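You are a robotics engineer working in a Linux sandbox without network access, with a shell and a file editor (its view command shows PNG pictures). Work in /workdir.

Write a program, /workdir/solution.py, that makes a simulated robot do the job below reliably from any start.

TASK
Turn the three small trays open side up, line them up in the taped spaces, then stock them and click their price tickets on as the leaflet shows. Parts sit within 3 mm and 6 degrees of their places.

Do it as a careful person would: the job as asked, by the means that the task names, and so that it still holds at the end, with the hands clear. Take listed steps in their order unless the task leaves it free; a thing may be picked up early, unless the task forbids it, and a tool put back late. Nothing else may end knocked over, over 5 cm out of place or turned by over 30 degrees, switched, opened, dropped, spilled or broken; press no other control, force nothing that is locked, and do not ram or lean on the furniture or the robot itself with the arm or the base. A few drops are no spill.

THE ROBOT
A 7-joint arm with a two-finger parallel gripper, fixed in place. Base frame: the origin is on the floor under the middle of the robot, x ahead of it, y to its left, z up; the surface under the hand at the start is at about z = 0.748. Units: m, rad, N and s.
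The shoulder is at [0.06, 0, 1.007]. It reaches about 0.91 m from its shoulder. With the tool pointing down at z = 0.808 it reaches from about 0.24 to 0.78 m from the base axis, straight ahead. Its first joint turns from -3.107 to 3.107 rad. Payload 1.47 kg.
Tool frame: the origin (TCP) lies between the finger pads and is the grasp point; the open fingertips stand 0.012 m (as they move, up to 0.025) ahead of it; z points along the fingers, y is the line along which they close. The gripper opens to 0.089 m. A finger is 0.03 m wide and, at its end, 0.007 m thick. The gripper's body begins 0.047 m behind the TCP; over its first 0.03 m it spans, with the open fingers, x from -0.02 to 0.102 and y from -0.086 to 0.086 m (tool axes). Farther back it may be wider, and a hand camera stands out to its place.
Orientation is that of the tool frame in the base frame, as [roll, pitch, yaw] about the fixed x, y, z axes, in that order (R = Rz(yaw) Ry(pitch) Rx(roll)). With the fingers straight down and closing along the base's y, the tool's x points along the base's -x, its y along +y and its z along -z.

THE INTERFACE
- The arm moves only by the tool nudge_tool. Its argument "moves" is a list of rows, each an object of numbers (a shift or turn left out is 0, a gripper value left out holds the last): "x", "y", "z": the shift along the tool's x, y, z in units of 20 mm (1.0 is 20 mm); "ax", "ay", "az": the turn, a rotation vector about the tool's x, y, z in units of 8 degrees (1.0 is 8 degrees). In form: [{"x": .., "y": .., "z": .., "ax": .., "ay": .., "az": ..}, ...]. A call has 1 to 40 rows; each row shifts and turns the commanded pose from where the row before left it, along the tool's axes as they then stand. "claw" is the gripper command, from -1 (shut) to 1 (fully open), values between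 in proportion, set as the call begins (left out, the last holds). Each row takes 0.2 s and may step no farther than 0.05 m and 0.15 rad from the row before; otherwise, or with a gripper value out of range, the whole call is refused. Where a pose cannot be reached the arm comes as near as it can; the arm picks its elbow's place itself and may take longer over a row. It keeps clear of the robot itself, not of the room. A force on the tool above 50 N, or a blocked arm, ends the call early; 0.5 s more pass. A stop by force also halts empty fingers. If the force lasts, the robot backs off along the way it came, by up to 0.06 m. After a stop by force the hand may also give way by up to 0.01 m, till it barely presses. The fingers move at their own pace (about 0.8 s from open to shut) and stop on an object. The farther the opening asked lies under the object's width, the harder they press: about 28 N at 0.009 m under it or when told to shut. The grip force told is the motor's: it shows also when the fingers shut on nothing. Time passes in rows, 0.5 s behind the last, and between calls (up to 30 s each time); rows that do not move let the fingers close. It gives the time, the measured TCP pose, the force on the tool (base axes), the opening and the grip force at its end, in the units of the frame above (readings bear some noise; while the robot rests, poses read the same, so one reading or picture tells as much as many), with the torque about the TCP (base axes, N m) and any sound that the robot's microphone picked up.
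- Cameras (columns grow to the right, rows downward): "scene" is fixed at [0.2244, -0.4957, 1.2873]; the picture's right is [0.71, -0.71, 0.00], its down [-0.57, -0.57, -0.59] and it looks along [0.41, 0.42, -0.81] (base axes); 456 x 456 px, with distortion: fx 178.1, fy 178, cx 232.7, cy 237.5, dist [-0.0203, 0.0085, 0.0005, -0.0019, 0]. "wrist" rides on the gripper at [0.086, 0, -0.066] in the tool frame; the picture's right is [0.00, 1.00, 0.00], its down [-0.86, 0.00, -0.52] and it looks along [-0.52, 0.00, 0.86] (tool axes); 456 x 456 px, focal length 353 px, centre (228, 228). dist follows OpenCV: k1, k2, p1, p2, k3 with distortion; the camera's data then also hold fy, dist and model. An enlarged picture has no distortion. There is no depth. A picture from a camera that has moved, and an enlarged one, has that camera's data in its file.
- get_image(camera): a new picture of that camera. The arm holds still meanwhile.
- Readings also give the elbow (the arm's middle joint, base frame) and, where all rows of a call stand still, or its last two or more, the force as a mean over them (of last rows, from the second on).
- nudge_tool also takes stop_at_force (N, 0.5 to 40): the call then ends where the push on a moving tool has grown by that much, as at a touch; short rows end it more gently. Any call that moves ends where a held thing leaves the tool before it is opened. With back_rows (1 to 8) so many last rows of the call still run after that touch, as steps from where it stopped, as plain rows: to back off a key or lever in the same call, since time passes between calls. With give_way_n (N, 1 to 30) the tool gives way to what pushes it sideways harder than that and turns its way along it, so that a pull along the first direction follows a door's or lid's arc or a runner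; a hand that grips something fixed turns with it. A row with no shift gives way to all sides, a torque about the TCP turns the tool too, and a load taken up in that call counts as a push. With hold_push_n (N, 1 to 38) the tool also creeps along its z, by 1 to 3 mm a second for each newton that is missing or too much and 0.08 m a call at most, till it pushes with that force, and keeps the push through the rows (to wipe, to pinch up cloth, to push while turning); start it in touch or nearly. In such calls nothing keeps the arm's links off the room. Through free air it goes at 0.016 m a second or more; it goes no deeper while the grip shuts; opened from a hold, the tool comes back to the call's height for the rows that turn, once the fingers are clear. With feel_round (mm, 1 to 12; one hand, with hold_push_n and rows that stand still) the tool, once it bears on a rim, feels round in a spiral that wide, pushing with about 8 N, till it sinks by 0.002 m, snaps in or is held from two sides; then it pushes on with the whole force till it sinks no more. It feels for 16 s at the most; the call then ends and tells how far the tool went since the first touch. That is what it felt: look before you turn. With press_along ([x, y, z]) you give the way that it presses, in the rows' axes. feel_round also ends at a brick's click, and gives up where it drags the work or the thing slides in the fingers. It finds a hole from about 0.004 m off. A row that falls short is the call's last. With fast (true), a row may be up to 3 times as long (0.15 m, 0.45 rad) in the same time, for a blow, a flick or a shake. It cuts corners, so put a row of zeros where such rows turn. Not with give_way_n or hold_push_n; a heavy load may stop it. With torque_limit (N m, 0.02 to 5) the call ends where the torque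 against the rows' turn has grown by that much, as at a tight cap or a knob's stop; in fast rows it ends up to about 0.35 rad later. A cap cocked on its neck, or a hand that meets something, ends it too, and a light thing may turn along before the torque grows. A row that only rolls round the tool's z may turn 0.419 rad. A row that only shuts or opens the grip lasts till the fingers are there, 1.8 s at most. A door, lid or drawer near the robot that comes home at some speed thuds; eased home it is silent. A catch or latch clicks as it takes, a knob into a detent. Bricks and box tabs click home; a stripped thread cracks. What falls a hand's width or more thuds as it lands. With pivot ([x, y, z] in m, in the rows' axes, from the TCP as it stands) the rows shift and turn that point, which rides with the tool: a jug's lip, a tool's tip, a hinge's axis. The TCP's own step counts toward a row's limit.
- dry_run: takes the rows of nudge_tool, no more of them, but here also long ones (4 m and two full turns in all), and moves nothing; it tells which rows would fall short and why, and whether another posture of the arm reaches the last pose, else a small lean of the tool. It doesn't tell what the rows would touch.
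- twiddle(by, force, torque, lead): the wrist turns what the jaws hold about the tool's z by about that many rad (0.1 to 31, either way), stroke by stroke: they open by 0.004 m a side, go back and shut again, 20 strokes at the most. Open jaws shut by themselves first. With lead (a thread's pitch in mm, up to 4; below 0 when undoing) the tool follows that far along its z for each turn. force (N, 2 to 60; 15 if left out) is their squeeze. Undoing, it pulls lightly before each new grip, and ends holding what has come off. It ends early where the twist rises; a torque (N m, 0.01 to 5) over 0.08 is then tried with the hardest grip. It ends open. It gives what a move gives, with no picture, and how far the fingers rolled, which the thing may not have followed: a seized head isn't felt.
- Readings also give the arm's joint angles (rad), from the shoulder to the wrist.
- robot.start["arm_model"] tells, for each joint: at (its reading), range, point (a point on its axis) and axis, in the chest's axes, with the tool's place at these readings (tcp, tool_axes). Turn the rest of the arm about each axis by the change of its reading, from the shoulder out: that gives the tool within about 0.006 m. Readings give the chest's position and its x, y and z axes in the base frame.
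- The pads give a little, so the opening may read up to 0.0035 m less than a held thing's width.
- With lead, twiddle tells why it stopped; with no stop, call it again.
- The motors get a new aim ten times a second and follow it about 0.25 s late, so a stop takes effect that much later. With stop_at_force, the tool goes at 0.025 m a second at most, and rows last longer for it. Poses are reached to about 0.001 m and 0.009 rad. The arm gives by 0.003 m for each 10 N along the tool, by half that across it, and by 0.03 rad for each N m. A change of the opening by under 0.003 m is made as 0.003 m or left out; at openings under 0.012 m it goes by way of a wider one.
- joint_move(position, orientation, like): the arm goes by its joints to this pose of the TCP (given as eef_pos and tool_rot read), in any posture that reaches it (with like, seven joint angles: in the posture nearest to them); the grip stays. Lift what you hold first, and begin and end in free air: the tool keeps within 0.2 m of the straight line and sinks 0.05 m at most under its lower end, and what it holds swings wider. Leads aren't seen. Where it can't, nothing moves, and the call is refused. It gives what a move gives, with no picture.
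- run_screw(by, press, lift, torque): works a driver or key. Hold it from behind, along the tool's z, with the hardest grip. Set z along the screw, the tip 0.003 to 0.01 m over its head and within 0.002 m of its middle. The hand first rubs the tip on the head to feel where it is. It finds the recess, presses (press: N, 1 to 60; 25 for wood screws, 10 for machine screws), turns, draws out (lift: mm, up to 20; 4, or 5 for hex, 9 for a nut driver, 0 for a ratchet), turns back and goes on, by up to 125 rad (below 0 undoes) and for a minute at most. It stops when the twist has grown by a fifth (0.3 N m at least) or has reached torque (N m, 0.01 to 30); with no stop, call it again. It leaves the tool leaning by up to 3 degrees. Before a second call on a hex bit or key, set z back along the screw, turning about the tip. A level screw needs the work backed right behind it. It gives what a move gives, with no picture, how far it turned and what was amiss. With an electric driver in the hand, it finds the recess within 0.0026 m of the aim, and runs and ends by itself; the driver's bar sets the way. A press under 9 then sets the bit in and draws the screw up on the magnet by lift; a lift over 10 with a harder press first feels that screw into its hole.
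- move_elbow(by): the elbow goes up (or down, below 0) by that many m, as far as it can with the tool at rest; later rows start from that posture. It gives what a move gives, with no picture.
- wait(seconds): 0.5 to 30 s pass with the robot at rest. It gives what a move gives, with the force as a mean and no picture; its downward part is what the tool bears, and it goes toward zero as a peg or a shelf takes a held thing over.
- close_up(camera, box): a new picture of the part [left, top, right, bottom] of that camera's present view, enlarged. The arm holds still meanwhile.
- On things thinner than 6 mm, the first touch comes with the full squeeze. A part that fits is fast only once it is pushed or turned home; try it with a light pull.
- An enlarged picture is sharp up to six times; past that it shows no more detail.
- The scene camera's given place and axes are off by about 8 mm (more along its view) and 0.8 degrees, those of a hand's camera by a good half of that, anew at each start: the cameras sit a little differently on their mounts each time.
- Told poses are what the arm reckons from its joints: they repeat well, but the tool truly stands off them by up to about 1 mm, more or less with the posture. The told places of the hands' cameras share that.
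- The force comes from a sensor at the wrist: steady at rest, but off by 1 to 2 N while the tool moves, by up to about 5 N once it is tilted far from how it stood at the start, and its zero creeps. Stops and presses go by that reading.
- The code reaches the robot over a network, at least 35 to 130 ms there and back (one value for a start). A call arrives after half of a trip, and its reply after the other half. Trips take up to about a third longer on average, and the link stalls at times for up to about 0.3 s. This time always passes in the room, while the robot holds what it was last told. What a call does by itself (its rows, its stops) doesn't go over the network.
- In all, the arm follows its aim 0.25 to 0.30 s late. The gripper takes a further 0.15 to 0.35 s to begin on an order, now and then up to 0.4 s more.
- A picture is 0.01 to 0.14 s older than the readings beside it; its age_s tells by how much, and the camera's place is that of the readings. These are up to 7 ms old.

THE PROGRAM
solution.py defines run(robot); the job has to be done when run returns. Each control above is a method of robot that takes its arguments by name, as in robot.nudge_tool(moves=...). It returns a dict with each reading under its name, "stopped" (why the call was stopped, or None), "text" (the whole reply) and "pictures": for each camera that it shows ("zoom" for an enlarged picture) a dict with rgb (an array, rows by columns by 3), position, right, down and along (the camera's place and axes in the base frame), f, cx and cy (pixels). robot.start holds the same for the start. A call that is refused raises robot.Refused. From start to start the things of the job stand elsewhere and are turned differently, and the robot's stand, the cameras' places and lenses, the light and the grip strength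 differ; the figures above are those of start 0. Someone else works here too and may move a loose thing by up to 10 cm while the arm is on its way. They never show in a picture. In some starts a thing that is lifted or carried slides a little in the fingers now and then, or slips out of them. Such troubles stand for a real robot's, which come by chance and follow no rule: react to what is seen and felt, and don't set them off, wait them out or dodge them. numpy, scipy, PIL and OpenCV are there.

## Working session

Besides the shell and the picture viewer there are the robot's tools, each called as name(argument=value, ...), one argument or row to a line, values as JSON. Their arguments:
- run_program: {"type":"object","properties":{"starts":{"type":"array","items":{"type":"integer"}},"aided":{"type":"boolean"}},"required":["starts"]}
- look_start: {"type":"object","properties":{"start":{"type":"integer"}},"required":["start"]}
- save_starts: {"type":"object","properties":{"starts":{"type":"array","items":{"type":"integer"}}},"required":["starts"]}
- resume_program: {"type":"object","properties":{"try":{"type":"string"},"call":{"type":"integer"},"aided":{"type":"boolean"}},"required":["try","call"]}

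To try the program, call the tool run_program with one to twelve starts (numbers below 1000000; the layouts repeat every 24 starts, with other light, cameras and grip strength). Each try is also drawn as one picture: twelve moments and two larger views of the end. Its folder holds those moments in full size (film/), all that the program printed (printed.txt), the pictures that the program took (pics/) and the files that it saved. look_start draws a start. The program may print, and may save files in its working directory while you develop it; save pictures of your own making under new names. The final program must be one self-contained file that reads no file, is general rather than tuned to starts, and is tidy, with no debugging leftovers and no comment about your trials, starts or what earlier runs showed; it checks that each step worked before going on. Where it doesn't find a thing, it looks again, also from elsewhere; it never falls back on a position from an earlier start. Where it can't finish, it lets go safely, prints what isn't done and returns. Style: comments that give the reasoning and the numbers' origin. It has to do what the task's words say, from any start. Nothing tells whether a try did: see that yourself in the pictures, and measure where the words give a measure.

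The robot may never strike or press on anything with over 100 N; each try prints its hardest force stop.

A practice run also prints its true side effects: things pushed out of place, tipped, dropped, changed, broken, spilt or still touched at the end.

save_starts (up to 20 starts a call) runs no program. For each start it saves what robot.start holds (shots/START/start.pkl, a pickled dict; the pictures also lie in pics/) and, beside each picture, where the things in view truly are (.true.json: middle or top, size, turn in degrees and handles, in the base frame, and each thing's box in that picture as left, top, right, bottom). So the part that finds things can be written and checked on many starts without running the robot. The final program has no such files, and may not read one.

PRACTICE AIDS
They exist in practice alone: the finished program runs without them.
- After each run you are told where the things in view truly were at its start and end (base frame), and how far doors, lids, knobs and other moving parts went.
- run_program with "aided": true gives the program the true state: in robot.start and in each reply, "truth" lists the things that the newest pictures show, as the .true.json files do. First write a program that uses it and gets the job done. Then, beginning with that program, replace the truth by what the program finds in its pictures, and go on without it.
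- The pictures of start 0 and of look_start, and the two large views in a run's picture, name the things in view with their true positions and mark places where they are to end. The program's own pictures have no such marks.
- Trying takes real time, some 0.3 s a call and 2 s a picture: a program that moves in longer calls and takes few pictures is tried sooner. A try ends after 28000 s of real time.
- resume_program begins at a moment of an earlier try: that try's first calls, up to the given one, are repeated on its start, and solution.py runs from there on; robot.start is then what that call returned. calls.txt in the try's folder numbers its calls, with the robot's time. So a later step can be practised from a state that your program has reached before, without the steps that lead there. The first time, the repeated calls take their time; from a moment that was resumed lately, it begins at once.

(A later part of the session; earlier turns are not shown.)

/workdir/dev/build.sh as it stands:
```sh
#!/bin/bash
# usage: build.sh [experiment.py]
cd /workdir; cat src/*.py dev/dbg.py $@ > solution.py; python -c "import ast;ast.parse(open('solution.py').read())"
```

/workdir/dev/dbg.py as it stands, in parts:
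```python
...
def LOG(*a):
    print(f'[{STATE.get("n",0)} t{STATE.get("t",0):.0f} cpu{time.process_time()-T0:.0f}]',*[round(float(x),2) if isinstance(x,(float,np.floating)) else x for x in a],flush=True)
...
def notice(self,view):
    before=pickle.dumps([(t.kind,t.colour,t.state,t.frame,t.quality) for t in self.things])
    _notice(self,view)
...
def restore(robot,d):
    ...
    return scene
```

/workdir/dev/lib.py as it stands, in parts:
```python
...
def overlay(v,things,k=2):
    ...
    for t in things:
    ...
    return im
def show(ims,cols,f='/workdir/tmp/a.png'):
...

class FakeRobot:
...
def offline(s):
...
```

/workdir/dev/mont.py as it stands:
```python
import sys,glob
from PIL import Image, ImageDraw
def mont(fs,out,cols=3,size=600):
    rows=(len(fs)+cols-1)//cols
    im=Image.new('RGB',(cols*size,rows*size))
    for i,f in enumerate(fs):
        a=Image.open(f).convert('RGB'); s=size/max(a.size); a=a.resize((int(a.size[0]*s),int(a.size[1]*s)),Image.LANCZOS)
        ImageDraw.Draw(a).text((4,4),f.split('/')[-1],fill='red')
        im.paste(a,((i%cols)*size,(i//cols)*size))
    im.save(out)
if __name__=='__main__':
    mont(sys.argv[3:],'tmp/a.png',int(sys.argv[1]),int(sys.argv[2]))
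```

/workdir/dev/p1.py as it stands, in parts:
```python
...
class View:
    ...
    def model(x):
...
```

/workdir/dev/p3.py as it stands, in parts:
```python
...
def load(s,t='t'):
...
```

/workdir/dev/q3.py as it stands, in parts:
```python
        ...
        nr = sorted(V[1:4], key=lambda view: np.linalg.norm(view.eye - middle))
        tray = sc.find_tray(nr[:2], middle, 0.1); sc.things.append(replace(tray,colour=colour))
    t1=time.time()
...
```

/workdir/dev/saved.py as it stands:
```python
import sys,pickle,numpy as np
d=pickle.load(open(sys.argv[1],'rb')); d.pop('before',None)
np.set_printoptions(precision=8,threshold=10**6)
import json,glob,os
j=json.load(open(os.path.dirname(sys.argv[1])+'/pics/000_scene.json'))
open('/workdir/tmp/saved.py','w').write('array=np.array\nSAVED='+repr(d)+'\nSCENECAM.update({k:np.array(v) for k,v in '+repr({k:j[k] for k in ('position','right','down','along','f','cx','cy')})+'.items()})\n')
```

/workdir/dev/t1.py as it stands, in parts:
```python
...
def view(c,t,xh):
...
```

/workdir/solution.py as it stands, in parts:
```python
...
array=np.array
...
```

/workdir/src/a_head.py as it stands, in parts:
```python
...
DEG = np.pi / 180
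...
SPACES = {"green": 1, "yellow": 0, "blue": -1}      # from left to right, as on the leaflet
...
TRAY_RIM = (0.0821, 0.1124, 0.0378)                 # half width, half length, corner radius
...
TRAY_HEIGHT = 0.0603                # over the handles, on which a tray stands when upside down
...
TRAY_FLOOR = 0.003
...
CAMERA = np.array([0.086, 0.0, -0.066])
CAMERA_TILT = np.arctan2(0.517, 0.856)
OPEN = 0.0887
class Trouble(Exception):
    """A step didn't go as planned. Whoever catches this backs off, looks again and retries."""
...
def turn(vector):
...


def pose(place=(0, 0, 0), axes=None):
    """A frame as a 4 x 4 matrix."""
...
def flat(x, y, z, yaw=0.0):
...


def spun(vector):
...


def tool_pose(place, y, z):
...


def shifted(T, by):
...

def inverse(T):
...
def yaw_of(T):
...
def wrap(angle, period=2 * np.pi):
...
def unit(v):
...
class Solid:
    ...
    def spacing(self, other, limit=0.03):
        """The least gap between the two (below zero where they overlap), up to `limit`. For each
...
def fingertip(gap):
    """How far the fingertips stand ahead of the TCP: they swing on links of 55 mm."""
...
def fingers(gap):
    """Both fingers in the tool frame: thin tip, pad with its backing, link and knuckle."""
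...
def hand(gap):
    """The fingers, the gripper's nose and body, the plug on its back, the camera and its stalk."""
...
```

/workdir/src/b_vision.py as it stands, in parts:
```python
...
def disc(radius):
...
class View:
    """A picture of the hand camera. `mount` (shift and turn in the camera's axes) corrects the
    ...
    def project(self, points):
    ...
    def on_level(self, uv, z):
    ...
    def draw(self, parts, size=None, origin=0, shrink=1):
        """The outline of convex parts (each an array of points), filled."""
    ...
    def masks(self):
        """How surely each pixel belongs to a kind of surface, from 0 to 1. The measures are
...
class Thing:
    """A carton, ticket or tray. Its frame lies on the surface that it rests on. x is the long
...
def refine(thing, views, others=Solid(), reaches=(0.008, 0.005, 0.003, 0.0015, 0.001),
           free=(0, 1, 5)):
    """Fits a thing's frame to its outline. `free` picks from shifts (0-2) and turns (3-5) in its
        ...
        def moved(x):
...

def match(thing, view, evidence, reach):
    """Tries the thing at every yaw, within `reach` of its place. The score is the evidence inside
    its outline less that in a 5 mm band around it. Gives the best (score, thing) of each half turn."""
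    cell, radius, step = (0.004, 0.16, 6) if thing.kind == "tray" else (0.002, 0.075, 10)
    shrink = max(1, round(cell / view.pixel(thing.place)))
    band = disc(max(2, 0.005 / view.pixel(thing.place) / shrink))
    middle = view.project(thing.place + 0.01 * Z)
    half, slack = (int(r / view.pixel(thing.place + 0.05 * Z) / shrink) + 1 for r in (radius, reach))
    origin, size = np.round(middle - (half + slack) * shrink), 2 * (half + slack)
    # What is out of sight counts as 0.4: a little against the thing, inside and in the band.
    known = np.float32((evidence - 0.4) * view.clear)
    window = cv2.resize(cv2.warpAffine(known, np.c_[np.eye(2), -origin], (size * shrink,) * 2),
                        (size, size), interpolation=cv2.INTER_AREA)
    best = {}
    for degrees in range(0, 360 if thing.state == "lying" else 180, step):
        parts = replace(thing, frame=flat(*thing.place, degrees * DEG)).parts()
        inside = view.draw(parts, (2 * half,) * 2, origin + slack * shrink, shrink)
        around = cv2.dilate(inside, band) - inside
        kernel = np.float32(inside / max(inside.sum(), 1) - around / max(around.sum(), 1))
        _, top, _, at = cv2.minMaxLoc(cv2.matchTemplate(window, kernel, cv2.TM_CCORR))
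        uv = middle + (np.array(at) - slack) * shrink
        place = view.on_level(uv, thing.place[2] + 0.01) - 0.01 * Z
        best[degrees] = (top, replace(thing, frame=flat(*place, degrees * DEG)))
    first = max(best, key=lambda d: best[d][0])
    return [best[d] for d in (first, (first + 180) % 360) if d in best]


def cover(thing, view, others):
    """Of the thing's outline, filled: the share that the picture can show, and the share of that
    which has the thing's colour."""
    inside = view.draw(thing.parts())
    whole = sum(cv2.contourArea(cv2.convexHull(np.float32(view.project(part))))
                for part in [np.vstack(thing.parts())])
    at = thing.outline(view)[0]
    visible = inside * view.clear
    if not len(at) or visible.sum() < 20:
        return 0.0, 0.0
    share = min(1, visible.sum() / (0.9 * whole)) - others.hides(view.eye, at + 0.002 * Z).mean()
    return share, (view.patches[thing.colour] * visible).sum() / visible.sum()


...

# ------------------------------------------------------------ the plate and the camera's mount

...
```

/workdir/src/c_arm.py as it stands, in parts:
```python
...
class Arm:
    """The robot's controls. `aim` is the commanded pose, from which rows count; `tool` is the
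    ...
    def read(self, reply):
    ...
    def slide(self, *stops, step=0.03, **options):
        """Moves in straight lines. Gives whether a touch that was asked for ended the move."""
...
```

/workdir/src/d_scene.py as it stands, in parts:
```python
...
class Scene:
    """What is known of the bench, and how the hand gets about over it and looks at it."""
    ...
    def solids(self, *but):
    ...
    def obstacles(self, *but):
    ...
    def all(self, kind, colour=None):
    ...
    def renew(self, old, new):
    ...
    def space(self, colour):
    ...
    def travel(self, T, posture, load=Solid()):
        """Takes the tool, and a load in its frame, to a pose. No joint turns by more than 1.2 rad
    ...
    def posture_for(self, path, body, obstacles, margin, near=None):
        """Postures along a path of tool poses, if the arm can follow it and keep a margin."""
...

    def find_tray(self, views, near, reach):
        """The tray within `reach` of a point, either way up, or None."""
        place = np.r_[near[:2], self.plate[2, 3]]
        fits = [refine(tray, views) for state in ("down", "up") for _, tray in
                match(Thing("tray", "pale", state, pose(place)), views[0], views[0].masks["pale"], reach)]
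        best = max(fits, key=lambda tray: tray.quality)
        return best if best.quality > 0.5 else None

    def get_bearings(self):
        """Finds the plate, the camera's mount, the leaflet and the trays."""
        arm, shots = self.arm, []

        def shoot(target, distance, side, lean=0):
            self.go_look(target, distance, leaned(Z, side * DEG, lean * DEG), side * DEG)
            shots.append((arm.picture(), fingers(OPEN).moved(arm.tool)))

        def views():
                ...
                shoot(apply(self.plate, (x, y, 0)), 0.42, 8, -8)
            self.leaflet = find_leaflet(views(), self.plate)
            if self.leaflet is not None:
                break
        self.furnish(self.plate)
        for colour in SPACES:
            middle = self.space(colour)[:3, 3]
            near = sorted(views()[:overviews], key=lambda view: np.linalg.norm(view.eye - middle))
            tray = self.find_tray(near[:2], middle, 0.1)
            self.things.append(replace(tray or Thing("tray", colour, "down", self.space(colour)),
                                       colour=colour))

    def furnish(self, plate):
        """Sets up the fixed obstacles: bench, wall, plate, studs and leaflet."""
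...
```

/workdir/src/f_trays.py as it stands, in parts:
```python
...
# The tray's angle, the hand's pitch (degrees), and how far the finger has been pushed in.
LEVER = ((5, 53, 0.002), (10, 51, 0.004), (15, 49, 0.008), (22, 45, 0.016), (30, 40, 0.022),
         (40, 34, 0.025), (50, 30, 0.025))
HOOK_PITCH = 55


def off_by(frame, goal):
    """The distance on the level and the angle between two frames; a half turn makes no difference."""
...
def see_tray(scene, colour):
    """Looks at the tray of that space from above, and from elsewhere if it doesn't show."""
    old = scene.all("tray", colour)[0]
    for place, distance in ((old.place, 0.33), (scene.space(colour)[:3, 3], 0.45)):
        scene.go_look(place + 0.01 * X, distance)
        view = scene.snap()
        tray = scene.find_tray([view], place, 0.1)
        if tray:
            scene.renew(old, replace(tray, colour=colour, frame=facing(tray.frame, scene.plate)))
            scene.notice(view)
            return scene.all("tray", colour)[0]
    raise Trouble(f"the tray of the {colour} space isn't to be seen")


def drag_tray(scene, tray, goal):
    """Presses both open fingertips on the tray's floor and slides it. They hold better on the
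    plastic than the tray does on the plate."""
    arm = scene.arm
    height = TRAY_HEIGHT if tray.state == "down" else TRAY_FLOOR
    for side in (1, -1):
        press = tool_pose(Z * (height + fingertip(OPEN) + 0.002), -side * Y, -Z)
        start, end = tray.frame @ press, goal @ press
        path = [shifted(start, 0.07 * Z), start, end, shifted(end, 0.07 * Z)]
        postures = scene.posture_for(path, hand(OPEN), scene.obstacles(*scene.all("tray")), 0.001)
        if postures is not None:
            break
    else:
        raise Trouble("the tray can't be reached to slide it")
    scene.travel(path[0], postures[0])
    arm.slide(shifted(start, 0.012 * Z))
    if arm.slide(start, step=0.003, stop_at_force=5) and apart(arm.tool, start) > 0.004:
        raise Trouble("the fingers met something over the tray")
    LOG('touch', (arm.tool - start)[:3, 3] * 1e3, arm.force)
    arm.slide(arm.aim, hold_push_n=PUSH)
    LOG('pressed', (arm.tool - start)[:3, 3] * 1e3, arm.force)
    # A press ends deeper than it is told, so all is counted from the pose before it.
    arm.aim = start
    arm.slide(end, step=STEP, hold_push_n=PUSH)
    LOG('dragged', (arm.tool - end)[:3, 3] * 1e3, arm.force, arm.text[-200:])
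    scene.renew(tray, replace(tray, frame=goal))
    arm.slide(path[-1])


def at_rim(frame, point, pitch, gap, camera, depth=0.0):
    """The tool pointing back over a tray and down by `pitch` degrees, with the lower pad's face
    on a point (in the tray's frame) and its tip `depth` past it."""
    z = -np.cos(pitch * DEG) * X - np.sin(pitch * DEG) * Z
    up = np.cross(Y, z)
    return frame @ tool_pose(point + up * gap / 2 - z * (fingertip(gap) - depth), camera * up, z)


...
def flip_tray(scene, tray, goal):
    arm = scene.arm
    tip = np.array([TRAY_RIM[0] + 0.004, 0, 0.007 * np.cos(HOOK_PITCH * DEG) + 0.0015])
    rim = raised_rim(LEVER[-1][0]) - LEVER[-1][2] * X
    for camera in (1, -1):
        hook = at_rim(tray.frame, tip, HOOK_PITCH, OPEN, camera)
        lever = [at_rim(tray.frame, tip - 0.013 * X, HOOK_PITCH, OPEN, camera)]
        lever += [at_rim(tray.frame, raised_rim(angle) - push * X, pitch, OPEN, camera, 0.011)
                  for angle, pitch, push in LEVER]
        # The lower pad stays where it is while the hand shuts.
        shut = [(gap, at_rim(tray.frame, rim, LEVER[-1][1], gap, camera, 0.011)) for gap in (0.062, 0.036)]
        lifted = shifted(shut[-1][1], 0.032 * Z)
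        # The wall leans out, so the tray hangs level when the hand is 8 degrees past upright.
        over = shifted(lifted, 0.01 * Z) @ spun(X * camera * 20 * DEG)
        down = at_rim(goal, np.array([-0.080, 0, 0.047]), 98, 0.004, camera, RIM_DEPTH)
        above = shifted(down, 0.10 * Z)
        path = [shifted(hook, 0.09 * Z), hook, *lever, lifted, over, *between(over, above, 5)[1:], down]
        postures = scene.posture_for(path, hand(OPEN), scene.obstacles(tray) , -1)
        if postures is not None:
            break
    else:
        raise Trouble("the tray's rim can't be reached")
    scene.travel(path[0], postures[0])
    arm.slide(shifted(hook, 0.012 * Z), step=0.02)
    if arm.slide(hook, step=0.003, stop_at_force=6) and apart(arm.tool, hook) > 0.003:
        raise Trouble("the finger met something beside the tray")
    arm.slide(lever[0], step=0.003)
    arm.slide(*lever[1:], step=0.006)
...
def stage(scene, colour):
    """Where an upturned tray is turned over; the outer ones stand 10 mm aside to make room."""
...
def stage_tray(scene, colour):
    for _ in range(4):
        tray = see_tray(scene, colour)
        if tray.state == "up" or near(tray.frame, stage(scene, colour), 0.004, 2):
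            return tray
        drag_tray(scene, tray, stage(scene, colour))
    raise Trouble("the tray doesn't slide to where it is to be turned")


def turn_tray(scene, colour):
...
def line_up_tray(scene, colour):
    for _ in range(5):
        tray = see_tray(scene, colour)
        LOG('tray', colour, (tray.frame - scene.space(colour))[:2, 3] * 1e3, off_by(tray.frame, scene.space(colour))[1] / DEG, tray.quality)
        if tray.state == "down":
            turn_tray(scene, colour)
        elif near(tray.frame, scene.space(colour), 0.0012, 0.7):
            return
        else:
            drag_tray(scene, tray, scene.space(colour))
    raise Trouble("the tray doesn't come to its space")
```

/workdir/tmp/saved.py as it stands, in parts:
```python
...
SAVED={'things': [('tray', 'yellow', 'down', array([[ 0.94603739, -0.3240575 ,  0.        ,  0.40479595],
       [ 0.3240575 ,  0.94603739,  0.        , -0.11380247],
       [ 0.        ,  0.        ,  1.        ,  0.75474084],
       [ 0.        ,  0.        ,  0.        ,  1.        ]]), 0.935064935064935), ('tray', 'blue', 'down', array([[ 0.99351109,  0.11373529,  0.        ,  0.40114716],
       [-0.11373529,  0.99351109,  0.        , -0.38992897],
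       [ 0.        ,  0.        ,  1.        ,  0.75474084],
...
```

```bash
cd /workdir; python - <<'E'
p='src/f_trays.py'; s=open(p).read()
a=s.index('def drag_tray'); b=s.index('def at_rim')
s=s[:a]+'''def drag_tray(scene, tray, goal):
    """Presses both open fingertips on the tray's floor and slides it. They hold better on the
    plastic than the tray does on the plate, but creep, so the slide is quick and a little long."""
    arm = scene.arm
    height = TRAY_HEIGHT if tray.state == "down" else TRAY_FLOOR
    way = (goal - tray.frame)[:3, 3]
    for side in (1, -1):
        touch = tool_pose(Z * (height + fingertip(OPEN)), -side * Y, -Z)
        start, end = tray.frame @ touch, shifted(goal, 0.06 * way + 0.0007 * unit(way)) @ touch
        path = [shifted(start, 0.07 * Z), start, end, shifted(end, 0.07 * Z)]
        postures = scene.posture_for(path, hand(OPEN), scene.obstacles(*scene.all("tray")), 0.001)
        if postures is not None:
            break
    else:
        raise Trouble("the tray can't be reached to slide it")
    scene.travel(path[0], postures[0])
    arm.slide(shifted(start, 0.015 * Z))
    if arm.slide(shifted(start, 0.003 * Z), step=0.003, stop_at_force=5):
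        raise Trouble("the fingers met something over the tray")
    depth, free = 0.0, arm.force[2]
    for _ in range(3):      # the arm gives by 0.3 mm for each newton
        depth += min(0.003, 0.0003 * (10 - arm.force[2] + free))
        arm.slide(shifted(start, -depth * Z), step=0.003)
        LOG('pressed', depth * 1e3, (arm.tool - start)[:3, 3] * 1e3, arm.force)
        if arm.force[2] - free > 6:
            break
    arm.slide(shifted(end, -depth * Z), step=0.012)
    LOG('dragged', (arm.tool - end)[:3, 3] * 1e3, arm.force)
    scene.renew(tray, replace(tray, frame=goal))
    arm.slide(path[-1])


'''+s[b:]
s=s.replace('''            scene.notice(view)
            return''','''            scene.notice(view)
            LOG('seen', colour, tray.state, (inverse(scene.space(colour)) @ tray.frame)[:2, 3] * 1e3, wrap(yaw_of(tray.frame) - yaw_of(scene.plate), np.pi) / DEG, tray.quality)
            return''')
s=s.replace('''        LOG('tray', colour, (tray.frame - scene.space(colour))[:2, 3] * 1e3, off_by(tray.frame, scene.space(colour))[1] / DEG, tray.quality)
''','')
open(p,'w').write(s)
E
cat > dev/x2.py <<'E'
def run(robot):
    scene=restore(robot,SAVED)
    for c in ('green','blue','yellow'): stage_tray(scene,c)
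    for c in ('yellow','green','blue'): turn_tray(scene,c)
    for c in ('yellow','green','blue'): line_up_tray(scene,c)
E
dev/build.sh tmp/saved.py dev/x2.py
```

```text
(no output)
```

resume_program(
  try="021_start0",
  call=65,
)

```text
start 0: the program crashed; ended at 143 s after 46 calls; force stops 0; side effects: none; picture: runs/023_start0/film.png
truly, at the start (base frame, m): 
truly, at the end (base frame, m): 
[2 t88 cpu0] seen green down [-27.8  12.8] -0.41 0.97
[5 t91 cpu0] seen blue down [  2.6 -46.2] -6.25 0.94
[9 t97 cpu0] pressed 3.0 [ 0.6 -0.1  0.7] [-1.2  1.5  5.4]
[10 t98 cpu0] pressed 4.35 [ 0.6 -0.1  0.6] [-1.2  1.8  8.7]
[11 t99 cpu1] dragged [ 2.4 -1.6  0.4] [ 2.  -1.8  6.4]
[14 t102 cpu1] seen blue down [-31.2  -9.4] -0.02 0.92
[16 t104 cpu1] seen yellow down [ 4.8 -8.3] 19.15 0.99
[20 t111 cpu1] pressed 3.0 [1.  0.2 0.7] [-3.1  0.8  9.3]
[21 t112 cpu1] dragged [ 2.8 -1.1  0.3] [ 1.3 -1.3  6.7]
[24 t115 cpu1] seen yellow down [-28.9  -2.1] 3.85 0.95
[28 t121 cpu1] pressed 3.0 [ 0.6 -0.1  0.9] [-3.1  0.8  9.7]
[29 t122 cpu1] dragged [ 2.1 -1.1  0.5] [ 0.4 -1.2  7. ]
[32 t125 cpu2] seen yellow down [-29.2  -1. ] 2.74 0.96
[36 t131 cpu2] pressed 3.0 [ 0.6 -0.   0.8] [-3.2  0.7  9.7]
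[37 t132 cpu2] dragged [ 2.5 -1.   0.8] [ 1.1 -1.   6.4]
[40 t135 cpu2] seen yellow down [-29.3  -0.3] 2.07 0.96
[44 t141 cpu2] pressed 3.0 [ 0.8 -0.1  0.7] [-2.7 -0.5  9. ]
[45 t142 cpu2] dragged [ 2.9 -0.6  0.7] [ 0.9 -0.2  7.1]
Traceback (most recent call last):
  File "solution.py", line 1389, in run
    for c in ('green','blue','yellow'): stage_tray(scene,c)
                                        ~~~~~~~~~~^^^^^^^^^
  File "solution.py", line 1254, in stage_tray
    raise Trouble("the tray doesn't slide to where it is to be turned")
<run_path>.Trouble: the tray doesn't slide to where it is to be turned
```

```bash
cd /workdir; python - <<'E'
p='src/f_trays.py'; s=open(p).read()
s=s.replace('''    way = (goal - tray.frame)[:3, 3]
''','''    way, angle = (goal - tray.frame)[:3, 3], wrap(yaw_of(goal) - yaw_of(tray.frame))
    beyond = shifted(goal, 0.03 * way) @ spun(Z * (0.06 * angle + np.clip(angle, -2.5 * DEG, 2.5 * DEG)))
''').replace("shifted(goal, 0.06 * way + 0.0007 * unit(way)) @ touch","beyond @ touch").replace("stage(scene, colour), 0.004, 2)","stage(scene, colour), 0.004, 3)")
open(p,'w').write(s)
E
dev/build.sh tmp/saved.py dev/x2.py
```

```text
(no output)
```

resume_program(
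  try="021_start0",
  call=65,
)

```text
start 0: the program crashed; ended at 123 s after 29 calls; force stops 0; side effects: row tray is still touched; picture: runs/024_start0/film.png
truly, at the start (base frame, m): 
truly, at the end (base frame, m): 
[2 t88 cpu0] seen green down [-27.8  12.8] -0.41 0.97
[5 t91 cpu1] seen blue down [  2.4 -46.3] -6.29 0.94
[9 t97 cpu1] pressed 3.0 [ 0.4 -0.3  0.6] [-1.6  1.9  6.9]
[10 t98 cpu1] dragged [ 1.5 -1.6  0.4] [ 1.6 -1.5  5. ]
[13 t101 cpu1] seen blue down [-30.2 -11.1] 2.6 0.93
[15 t103 cpu1] seen yellow down [ 5.1 -7.9] 19.16 1.0
[19 t110 cpu1] pressed 3.0 [ 0.8 -0.1  0.7] [-2.4 -0.4  8.5]
[20 t112 cpu1] dragged [ 3.2 -0.8  0.8] [ 1.4 -2.1  6.6]
[23 t114 cpu2] seen yellow down [-29.   -0.8] 1.12 0.96
[25 t116 cpu2] seen yellow down [-29.2  -0.8] 1.13 0.95
Traceback (most recent call last):
  File "solution.py", line 1391, in run
    for c in ('yellow','green','blue'): turn_tray(scene,c)
                                        ~~~~~~~~~^^^^^^^^^
  File "solution.py", line 1263, in turn_tray
    flip_tray(scene, tray, scene.space(colour))
    ~~~~~~~~~^^^^^^^^^^^^^^^^^^^^^^^^^^^^^^^^^^
  File "solution.py", line 1223, in flip_tray
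    raise Trouble("the finger met something beside the tray")
<run_path>.Trouble: the finger met something beside the tray
```

```bash
cd /workdir; cat >> dev/lib.py <<'E'
def loaded(s):
    sc,V=offline(s); sc.things=[Thing(*t) for t in pickle.load(open('/workdir/data/things.pkl','rb'))[s]]; return sc
E
cat > dev/q5.py <<'E'
exec(open('dev/lib.py').read())
for s in range(20):
    sc=loaded(s); loose=sc.solids(*sc.all('tray')); o=''
    for c in SPACES:
        F=stage(sc,c); o+=' |'
        for p in (47,51,53):
            tip=np.array([TRAY_RIM[0]+0.004,0,0.0085]); T=at_rim(F,tip,p,OPEN,1)
            ok=[len(sc.arm.model.postures(at_rim(F,tip,p,OPEN,k),np.zeros(7)))>0 for k in (1,-1)]
            o+=f' {hand(OPEN).moved(T).spacing(loose)*1e3:5.1f}{"" if all(ok) else "!" if not any(ok) else "?"}'
    print(s,o)
E
python dev/q5.py
```

```text
0  |  30.0  30.0  30.0 |  13.8  16.3  19.3 |  14.3  18.3  20.2
1  |  30.0  30.0  30.0 |  16.7  22.0  24.5 |  10.7  17.0  20.1
2  |   5.5  10.6  13.1 |  22.8  28.2  30.0 |  30.0  30.0  30.0
3  |  30.0  30.0  30.0 |   7.8   8.0   8.1 |  13.0  17.0  20.1
4  |  22.9  28.6  30.0 |  29.1  30.0  30.0 |  10.6  16.9  19.9
5  |  28.4  30.0  30.0 |   9.5   9.5  11.6 |  22.2  27.8  30.0
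6  |  27.4  30.0  30.0 |  12.4  12.4  12.4 |   5.5   5.6   5.7
7  |   7.1  12.3  14.8 |  11.2  16.1  18.4 |  14.1  20.6  23.8
8  |   0.8   5.6   7.9 |  12.4  17.4  19.7 |  12.5  18.6  18.7
9  |   0.9   5.7   8.0 |   7.3  13.3  16.2 |  13.1  19.5  22.5
10  |   9.3  14.5  17.0 |  25.5  30.0  30.0 |  -2.8   2.6   5.3
11  |  26.3  30.0  30.0 |  17.0  19.5  20.4 |   9.0   9.0   9.0
12  |  21.5  27.6  30.0 |  11.0  12.9  12.9 |  30.0  30.0  30.0
13  |   5.5   9.0  11.1 |   7.4  13.5  16.5 |  30.0  30.0  30.0
14  |   3.9   8.4  10.5 |   1.1   6.8   9.5 |  23.9  27.5  30.0
15  |  18.1  23.0  25.4 |   8.3  14.4  17.4 |  30.0  30.0  30.0
16  |  19.0  25.0  27.9 |  30.0  30.0  30.0 |  -0.4   4.9   7.4
17  |  30.0  30.0  30.0 |   7.9  12.8  15.7 |   6.4  12.3  15.2
18  |  20.4  26.4  29.3 |  12.5  12.5  12.5 |  14.9!  15.0  15.0
19  |  26.8  28.7  29.5 |  20.2  26.9  30.0 |   7.9  14.0  16.9
```

```bash
cd /workdir; python - <<'E'
p='src/f_trays.py'; s=open(p).read()
s=s.replace('''LEVER = ((5, 53, 0.002), (10, 51, 0.004), (15, 49, 0.008), (22, 45, 0.016), (30, 40, 0.022),
         (40, 34, 0.025), (50, 30, 0.025))
HOOK_PITCH = 55
''','''LEVER = ((5, 50, 0.002), (10, 48, 0.004), (15, 46, 0.008), (22, 43, 0.016), (30, 39, 0.022),
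         (40, 34, 0.025), (50, 30, 0.025))
# As steep as leaves the upper finger 4 mm over the tray: the hand then clears the cartons behind.
HOOK_PITCH, HOOK_HEIGHT = 51, 0.0085
''').replace("0.007 * np.cos(HOOK_PITCH * DEG) + 0.0015])","HOOK_HEIGHT])").replace("tip - 0.013 * X","tip - 0.011 * X")
s=s.replace('''        postures = scene.posture_for(path, hand(OPEN), scene.obstacles(tray) , -1)
        if postures is not None:
            break''','''        postures = scene.posture_for(path, hand(0.004), scene.obstacles(tray), 0.001)
        if postures is not None and hand(OPEN).moved([hook, *lever]).spacing(scene.obstacles(tray)) > 0:
            break''')
s=s.replace("np.clip(angle, -2.5 * DEG, 2.5 * DEG)","np.clip(angle, -1.5 * DEG, 1.5 * DEG)")
open(p,'w').write(s)
E
dev/build.sh tmp/saved.py dev/x2.py
```

```text
(no output)
```

resume_program(
  try="021_start0",
  call=65,
)

```text
start 0: the program crashed; ended at 154 s after 50 calls; force stops 0; side effects: none; picture: runs/025_start0/film.png
truly, at the start (base frame, m): 
truly, at the end (base frame, m): 
[2 t88 cpu0] seen green down [-27.8  12.8] -0.41 0.97
[5 t91 cpu1] seen blue down [  2.3 -46. ] -6.28 0.95
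[9 t97 cpu1] pressed 3.0 [ 0.2 -0.4  0.6] [-1.2 -0.3  5.1]
[10 t98 cpu1] pressed 4.5 [ 0.5 -0.8  0.4] [-2.9  1.7  8.9]
[11 t100 cpu1] dragged [ 2.  -2.1  0.4] [ 1.7 -1.8  6.1]
[14 t102 cpu1] seen blue down [-29.6 -11.5] 1.77 0.92
[16 t105 cpu2] seen yellow down [ 5.  -8.1] 19.14 0.99
[20 t111 cpu2] pressed 3.0 [ 0.6 -0.2  0.6] [-3.1  0.5  9.3]
[21 t113 cpu2] dragged [ 2.9 -0.4  0.4] [ 1.4 -1.1  7.1]
[24 t116 cpu2] seen yellow down [-27.4  -0.9] 0.72 0.96
[26 t117 cpu2] seen yellow down [-27.7  -1. ] 0.74 0.96
[32 t131 cpu2] levered tool [ 348.4 -106.4  919.3] err [ 0.8  0.3 -0.2] F [-0.6  0.8 -1.6] gap 88.7 []
[37 t138 cpu2] lifted tool [ 371.6 -106.4  935.4] err [0.2 0.  0.7] F [-1.   0.8 -2.3] gap 2.7 []
[39 t141 cpu2] above tool [ 317.5 -104.6  904.2] err [0.2 0.7 0.2] F [ 0.  -0.1 -0.7] gap 2.7 []
[42 t145 cpu2] down tool [ 318.4 -105.3  818. ] err [0. 0. 0.] F [ 1.  -0.6  2.2] gap 3.2 []
Traceback (most recent call last):
  File "solution.py", line 1392, in run
    for c in ('yellow','green','blue'): turn_tray(scene,c)
                                        ~~~~~~~~~^^^^^^^^^
  File "solution.py", line 1261, in turn_tray
    tray = stage_tray(scene, colour)
  File "solution.py", line 1252, in stage_tray
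    tray = see_tray(scene, colour)
  File "solution.py", line 1146, in see_tray
    raise Trouble(f"the tray of the {colour} space isn't to be seen")
<run_path>.Trouble: the tray of the yellow space isn't to be seen
```

```bash
cd /workdir; python dev/mont.py 3 520 runs/025_start0/d*.jpg $(ls runs/025_start0/pics/*wrist.png | tail -2)
```

```text
(no output)
```

View /workdir/tmp/a.png

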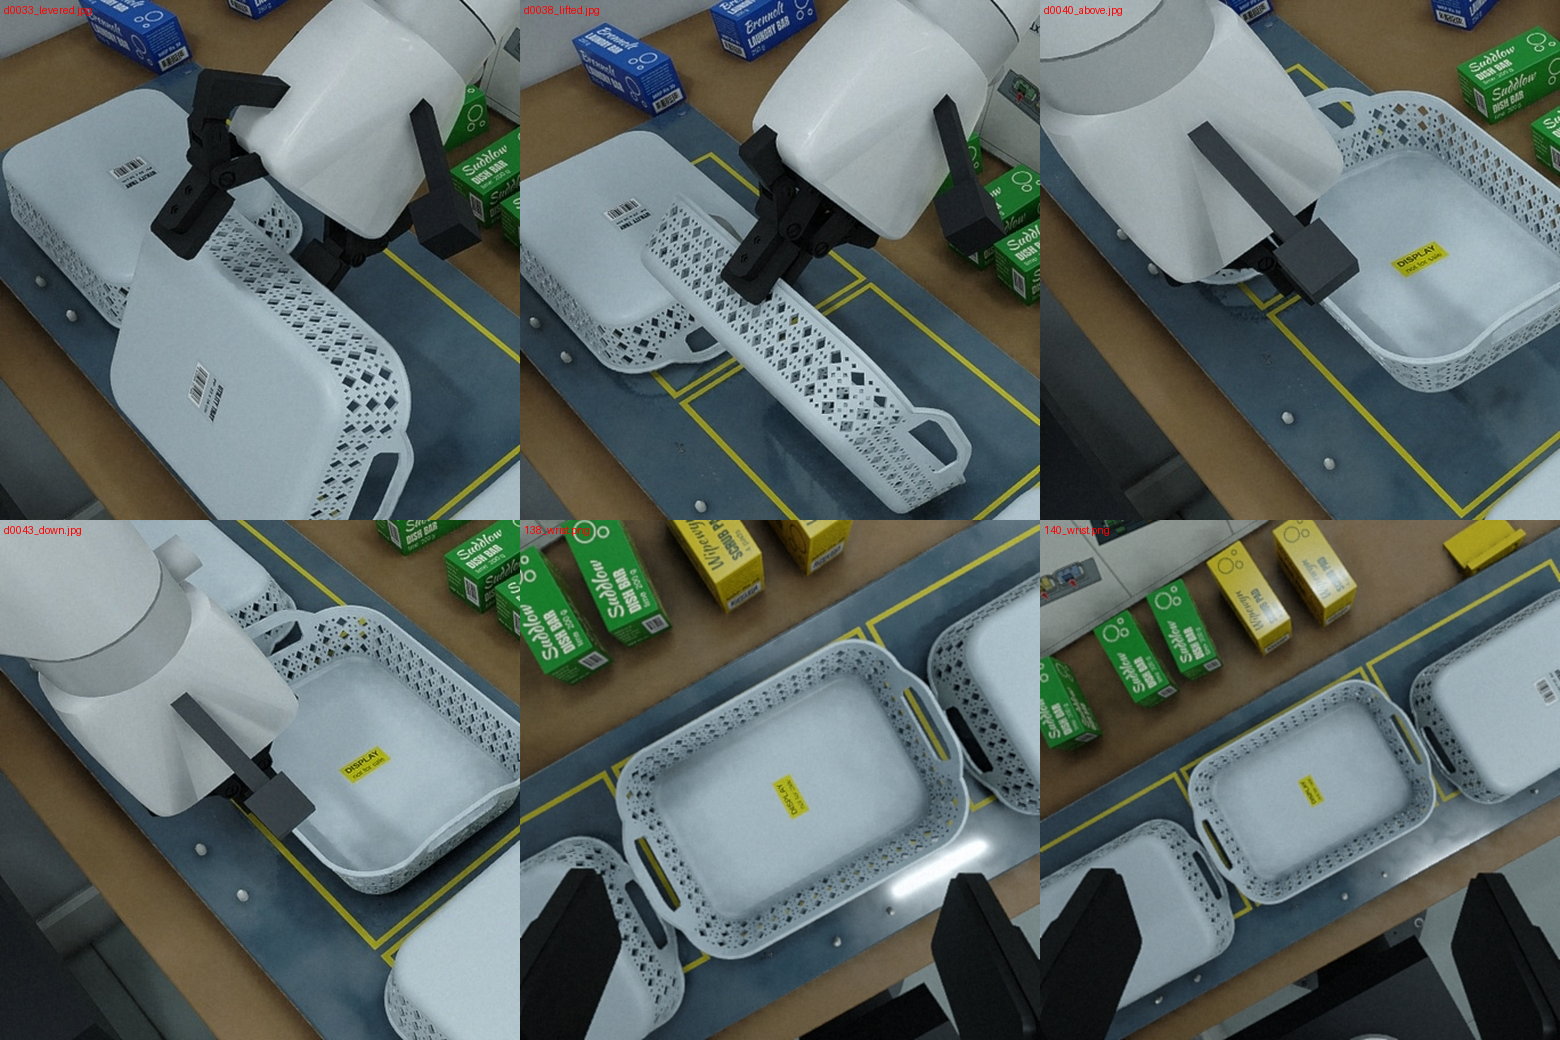

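```bash
cd /workdir; cat runs/025_start0/pics/138_wrist.json; cat >> dev/lib.py <<'E'
import json,os
def runscene(pk):
    d=pickle.load(open(pk,'rb')); st=pickle.load(open('/workdir/shots/0/start.pkl','rb'))
    sc=Scene(Arm(FakeRobot(st))); sc.plate,sc.leaflet,sc.gain,sc.mount=d['plate'],d['leaflet'],d['gain'],d['mount']
    sc.furnish(sc.plate); sc.things=[Thing(*t) for t in d['things']]; sc.d=d; sc.arm.tool=sc.arm.aim=d['tool']; sc.arm.posture=d['q']; return sc
def runview(sc,png,gap=OPEN):
    j=json.load(open(png[:-4]+'.json')); p={k:np.array(j[k]) for k in ('position','right','down','along','f','cx','cy')}; p['rgb']=cv2.imread(png)[...,::-1]
    up=-p['down']; z=np.cos(CAMERA_TILT)*p['along']+np.sin(CAMERA_TILT)*up; T=tool_pose(p['position'],p['right'],z)@pose(-CAMERA)
    return View(p,fingers(gap).moved(T),sc.gain,sc.mount)
E
cat > dev/q6.py <<'E'
exec(open('dev/lib.py').read())
sc=runscene(sorted(glob.glob('runs/025_start0/n*.pkl'))[-1]); ims=[]
for f in ('138','140'):
    v=runview(sc,f'runs/025_start0/pics/{f}_wrist.png'); p=sc.plate[:3,3]
    ims.append(cv2.resize(np.dstack([np.uint8(v.masks['pale']*255)]*3),None,fx=2,fy=2))
    T=[]
    for st in ('down','up'):
        s,t=match(Thing('tray','pale',st,pose(p)),v,v.masks['pale'],0.1)[0]; r=refine(t,[v]); print(st,s,(t.place-p)*1e3,(r.place-p)*1e3,yaw_of(r.frame)/DEG,r.quality); T.append(r)
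    ims.append(overlay(v,T[1:]))
show(ims,2)
E
python dev/q6.py
```

```text
{"position": [0.4101, -0.1048, 1.0848], "right": [-0.4975, -0.8675, 0.0053], "down": [-0.8675, 0.4975, -0.0007], "along": [-0.0021, -0.0049, -1.0], "f": 352.8, "cx": 228.0, "cy": 228.0, "age_s": 0.019}down 0.6211000084877014 [15.6  20.23  0.  ] [18.05 18.59  0.  ] -0.4053311371559167 0.3459915611814346
up 0.5282695889472961 [ 8.89 15.72  0.  ] [8.33 9.65 0.  ] 11.405958958193104 0.25925925925925924
down 0.6689785718917847 [14.28 17.66  0.  ] [15.94 15.02  0.  ] -2.0363400413336934 0.3873239436619718
up 0.5615448355674744 [ 5.94 18.09  0.  ] [8.58 9.95 0.  ] 11.97886669899967 0.3026315789473684
```

View /workdir/tmp/a.png

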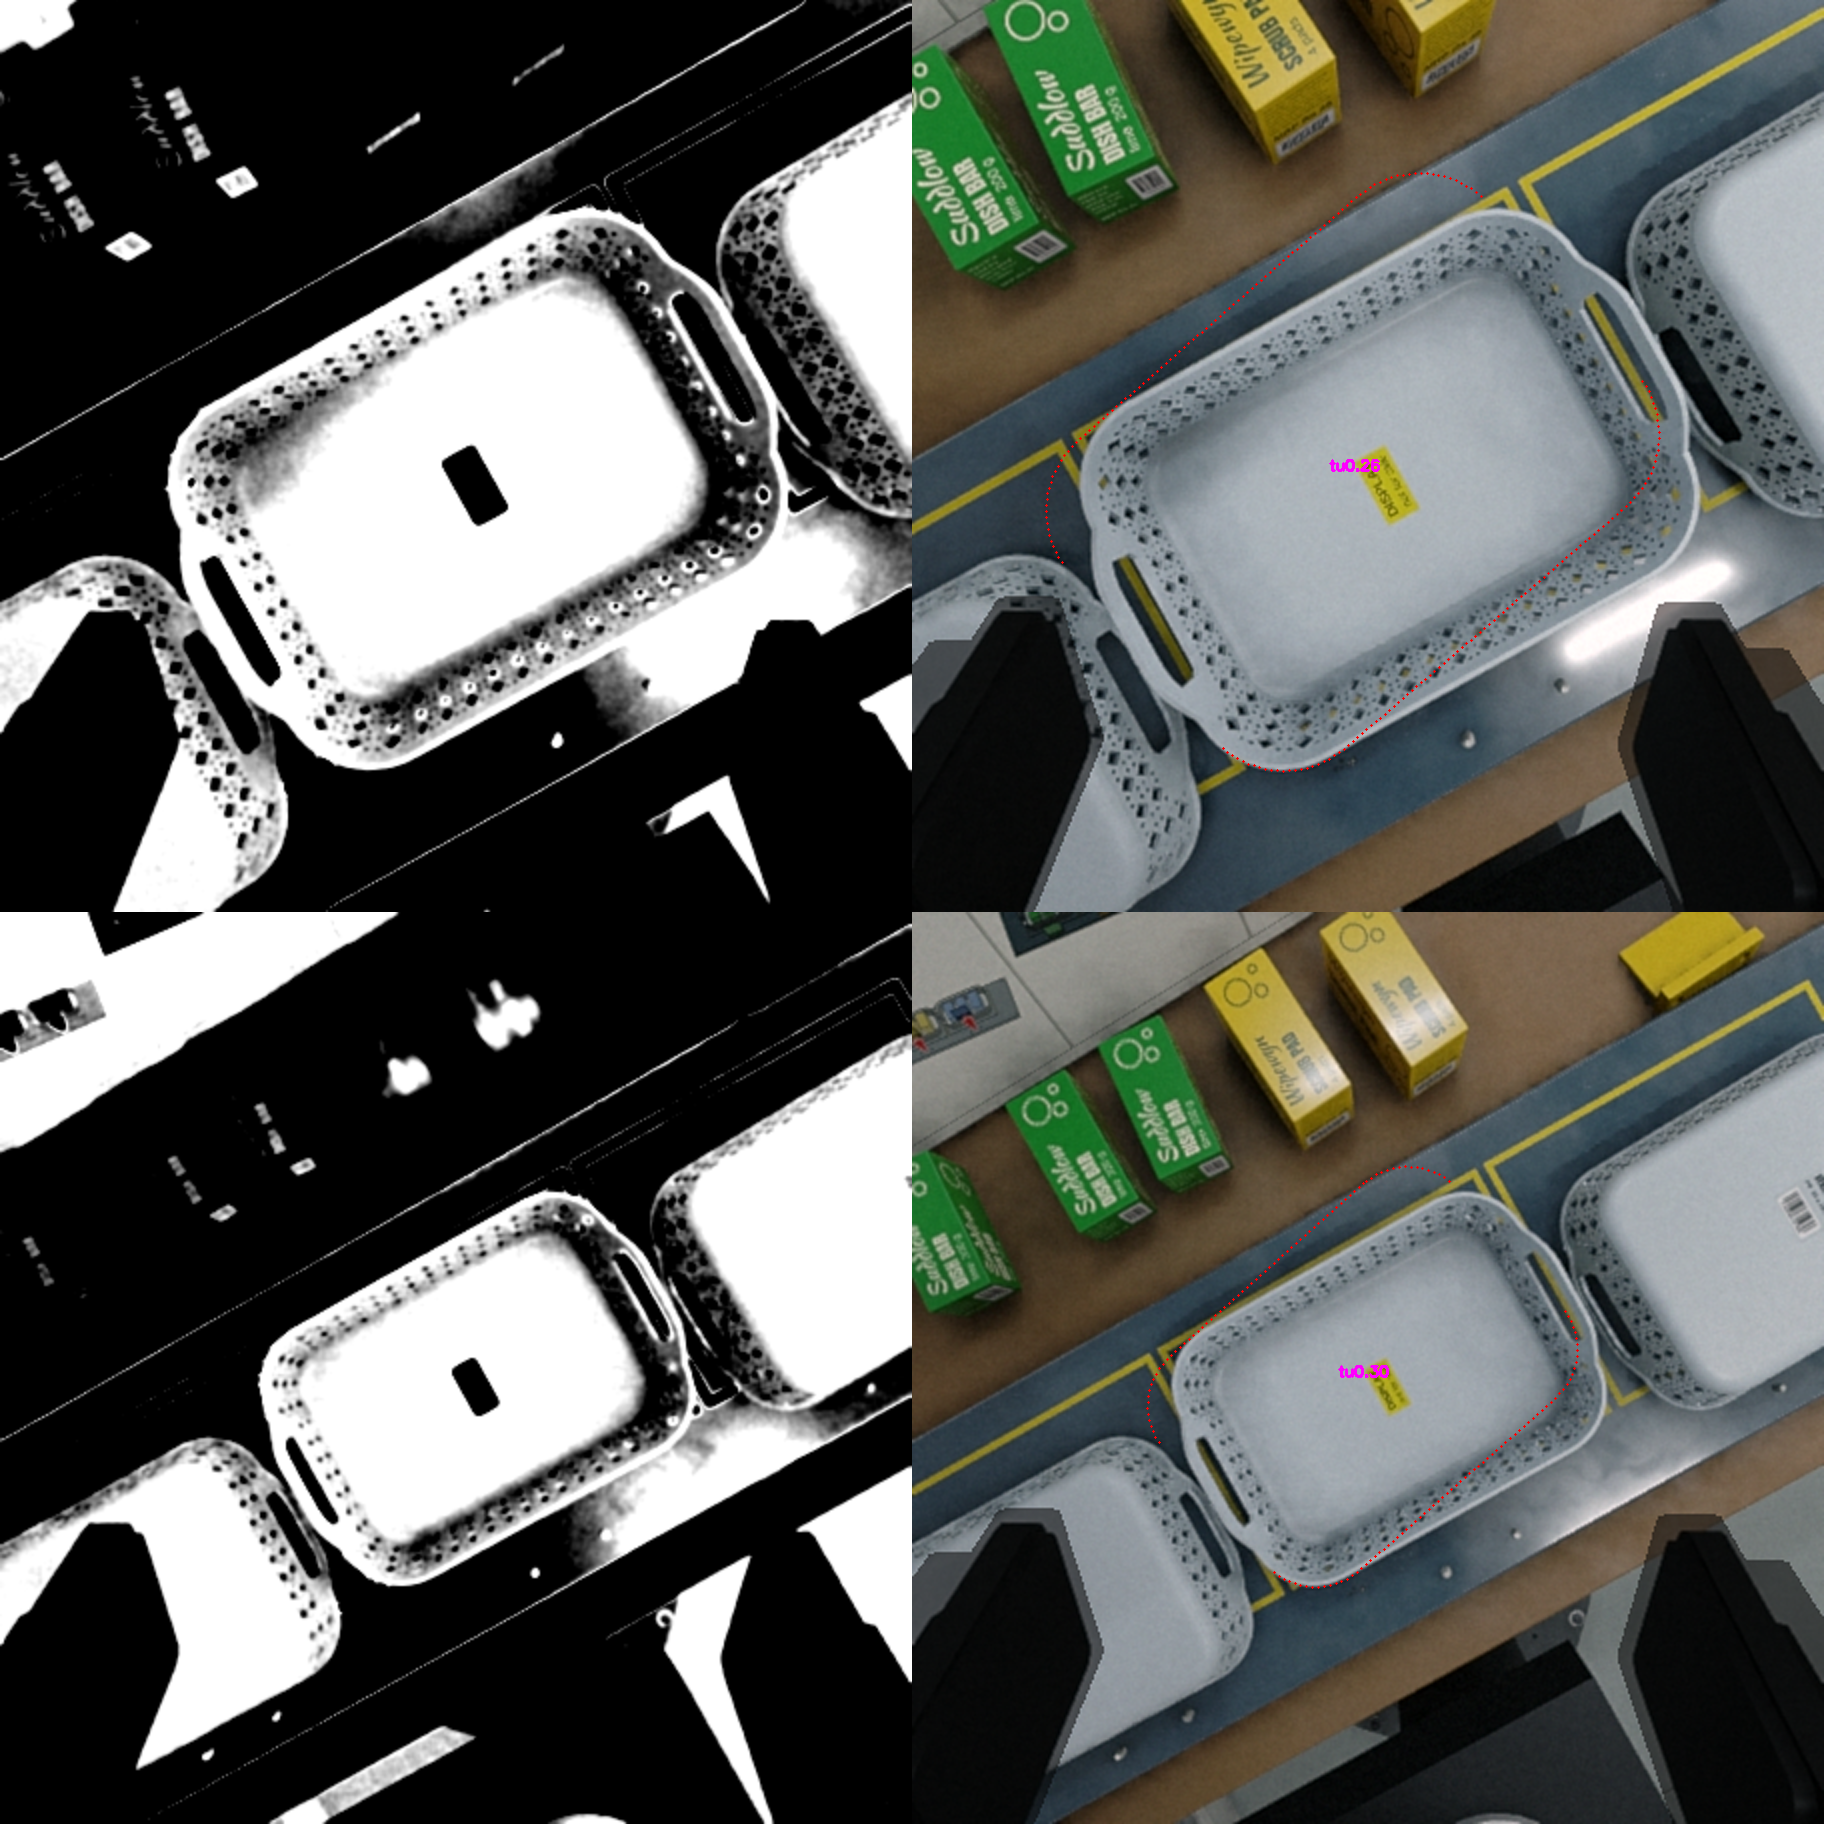

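```bash
cd /workdir; python - <<'E'
p='src/b_vision.py'; s=open(p).read()
a=s.index('def match('); b=s.index('def cover(')
s=s[:a]+'''def match(thing, view, evidence, reach):
    """Tries the thing at every yaw, within `reach` of its place. The score is the evidence inside
    its outline (of a tray, just inside) less that in a 5 mm band around it. Gives the best
    (score, thing) of each half turn."""
    tray = thing.kind == "tray"
    radius, step = (0.16, 3) if tray else (0.075, 10)
    rise = {"tray": 0.045, "carton": 0.03, "ticket": 0.01}[thing.kind] * Z     # of its outline
    pixel, middle = view.pixel(thing.place + rise), view.project(thing.place + rise)
    shrink = max(1, round(0.002 / pixel))
    band = disc(max(2, 0.005 / pixel / shrink))
    half, slack = (int(length / pixel / shrink) + 2 for length in (radius, reach))
    origin, size = np.round(middle - (half + slack) * shrink), 2 * (half + slack)
    # What is out of sight counts as 0.4: a little against the thing, inside and in the band.
    known = np.float32((evidence - 0.4) * view.clear)
    window = cv2.resize(cv2.warpAffine(known, np.c_[np.eye(2), -origin], (size * shrink,) * 2),
                        (size, size), interpolation=cv2.INTER_AREA)
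    best = {}
    for degrees in range(0, 360 if thing.state == "lying" else 180, step):
        parts = replace(thing, frame=flat(*thing.place, degrees * DEG)).parts()
        inside = view.draw(parts, (2 * half,) * 2, origin + slack * shrink, shrink)
        around = cv2.dilate(inside, band) - inside
        if tray:
            inside -= cv2.erode(inside, band)
        kernel = np.float32(inside / max(inside.sum(), 1) - around / max(around.sum(), 1))
        _, top, _, at = cv2.minMaxLoc(cv2.matchTemplate(window, kernel, cv2.TM_CCORR))
        place = view.on_level(middle + (np.array(at) - slack) * shrink, (thing.place + rise)[2])
        best[degrees] = (top, replace(thing, frame=flat(*(place - rise), degrees * DEG)))
    first = max(best, key=lambda d: best[d][0])
    return [best[d] for d in (first, (first + 180) % 360) if d in best]


'''+s[b:]
s=s.replace('''# ------------------------------------------------------------ the plate and''','''def find_tray(views, place, reach):
    """The tray within `reach` of a place on the plate, either way up, or None. Its outline is
    lighter inside than outside, however shade and glare lie."""
    light = views[0].rgb.min(2)
    contrast = 0.4 + 0.5 * np.tanh((light - cv2.blur(light, (15, 15))) / 10)
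    fits = []
    for state in ("down", "up"):
        tray = Thing("tray", "", state, pose(place))
        for within in (reach, 0.015):       # the second time with the right perspective
            tray = match(tray, views[0], contrast, within)[0][1]
        fits.append(refine(tray, views, reaches=(0.005, 0.003, 0.0015, 0.001)))
    best = max(fits, key=lambda tray: tray.quality)
    return best if best.quality > 0.55 else None


# ------------------------------------------------------------ the plate and''')
open(p,'w').write(s)
p='src/d_scene.py'; s=open(p).read()
a=s.index('    def find_tray('); b=s.index('    def get_bearings')
s=s[:a]+s[b:]
s=s.replace("self.find_tray(","find_tray(")
open(p,'w').write(s)
p='src/f_trays.py'; s=open(p).read()
s=s.replace("scene.find_tray(","find_tray(")
open(p,'w').write(s)
E
sed -i 's/sc.find_tray/find_tray/' dev/q3.py
cat > dev/q6.py <<'E'
exec(open('dev/lib.py').read())
sc=runscene(sorted(glob.glob('runs/025_start0/n*.pkl'))[-1]); ims=[]
for f in ('138','140'):
    v=runview(sc,f'runs/025_start0/pics/{f}_wrist.png'); p=sc.plate[:3,3]
    for d in ((0,0,0),(0.06,0.06,0),(-0.08,0.03,0)):
        t0=time.time(); r=find_tray([v],p+d,0.1); print(r.state,(r.place-p)*1e3,yaw_of(r.frame)/DEG,r.quality,time.time()-t0)
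E
python dev/q6.py;  python dev/q3.py "range(20)"
```

```text
up [-4.91  0.12  0.  ] -0.29623486858192694 0.9074074074074074 0.6098909378051758
up [-4.91  0.12  0.  ] -0.30330390741174434 0.9074074074074074 0.6124725341796875
up [-4.91  0.11  0.  ] -0.29831966058607906 0.9074074074074074 0.6046063899993896
up [-4.9  -0.04  0.  ] -0.39685538385121394 1.0 0.37598371505737305
up [-4.9  -0.03  0.  ] -0.39217278706961384 1.0 0.36447858810424805
up [-4.91 -0.05  0.  ] -0.39597738331889176 1.0 0.38782167434692383
0 [('down', 0.94), ('down', 0.94), ('up', 0.62)] [3, 3, 3] [['lying'], ['lying'], ['lying']] 0.62 2.4 1.7
1 [('down', 1.0), ('down', 0.93), ('down', 0.87)] [3, 3, 3] [['lying'], ['lying'], ['lying']] 0.63 2.3 1.8
2 [('down', 1.0), ('down', 0.92), ('down', 0.89)] [3, 3, 3] [['lying'], ['lying'], ['lying']] 0.85 2.2 1.4
3 [('down', 1.0), ('down', 1.0), ('down', 0.85)] [3, 3, 3] [['lying'], ['lying'], ['lying']] 0.85 2.4 1.6
4 [('down', 1.0), ('down', 0.87), ('down', 0.83)] [3, 3, 3] [['lying'], ['lying'], ['lying']] 0.75 2.4 1.6
5 [('down', 0.88), ('down', 0.88), ('up', 0.69)] [3, 3, 3] [['lying'], ['lying'], ['lying']] 0.69 2.5 1.5
6 [('down', 1.0), ('down', 0.97), ('down', 0.84)] [3, 3, 3] [['lying'], ['lying'], ['lying']] 0.78 2.3 1.7
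7 [('down', 0.97), ('down', 1.0), ('down', 0.99)] [3, 3, 3] [['lying'], ['lying'], ['lying']] 0.85 2.2 1.7
8 [('down', 1.0), ('down', 0.92), ('down', 0.86)] [3, 3, 3] [['lying'], ['lying'], ['up']] 0.81 2.2 1.6
9 [('down', 0.98), ('down', 0.96), ('down', 0.91)] [3, 3, 3] [['lying'], ['lying'], ['lying']] 0.79 2.4 1.7
10 [('down', 0.98), ('down', 0.91), ('down', 0.79)] [3, 3, 3] [['lying'], ['lying'], ['lying']] 0.79 2.2 1.6
11 [('down', 1.0), ('down', 1.0), ('down', 0.96)] [3, 3, 3] [[], ['lying'], ['lying']] 0.84 2.2 1.6
12 [('down', 1.0), ('down', 1.0), ('down', 1.0)] [3, 3, 3] [['lying'], ['lying'], ['lying']] 0.84 2.3 1.6
13 [('down', 1.0), ('down', 0.95), ('down', 0.85)] [3, 3, 3] [['lying'], [], ['lying']] 0.85 2.1 1.7Traceback (most recent call last):
  File "/workdir/dev/q3.py", line 9, in <module>
    tray = find_tray(nr[:2], middle, 0.1); sc.things.append(replace(tray,colour=colour))
                                                            ~~~~~~~^^^^^^^^^^^^^^^^^^^^
    raise TypeError("replace() should be called on dataclass instances")
TypeError: replace() should be called on dataclass instances
```

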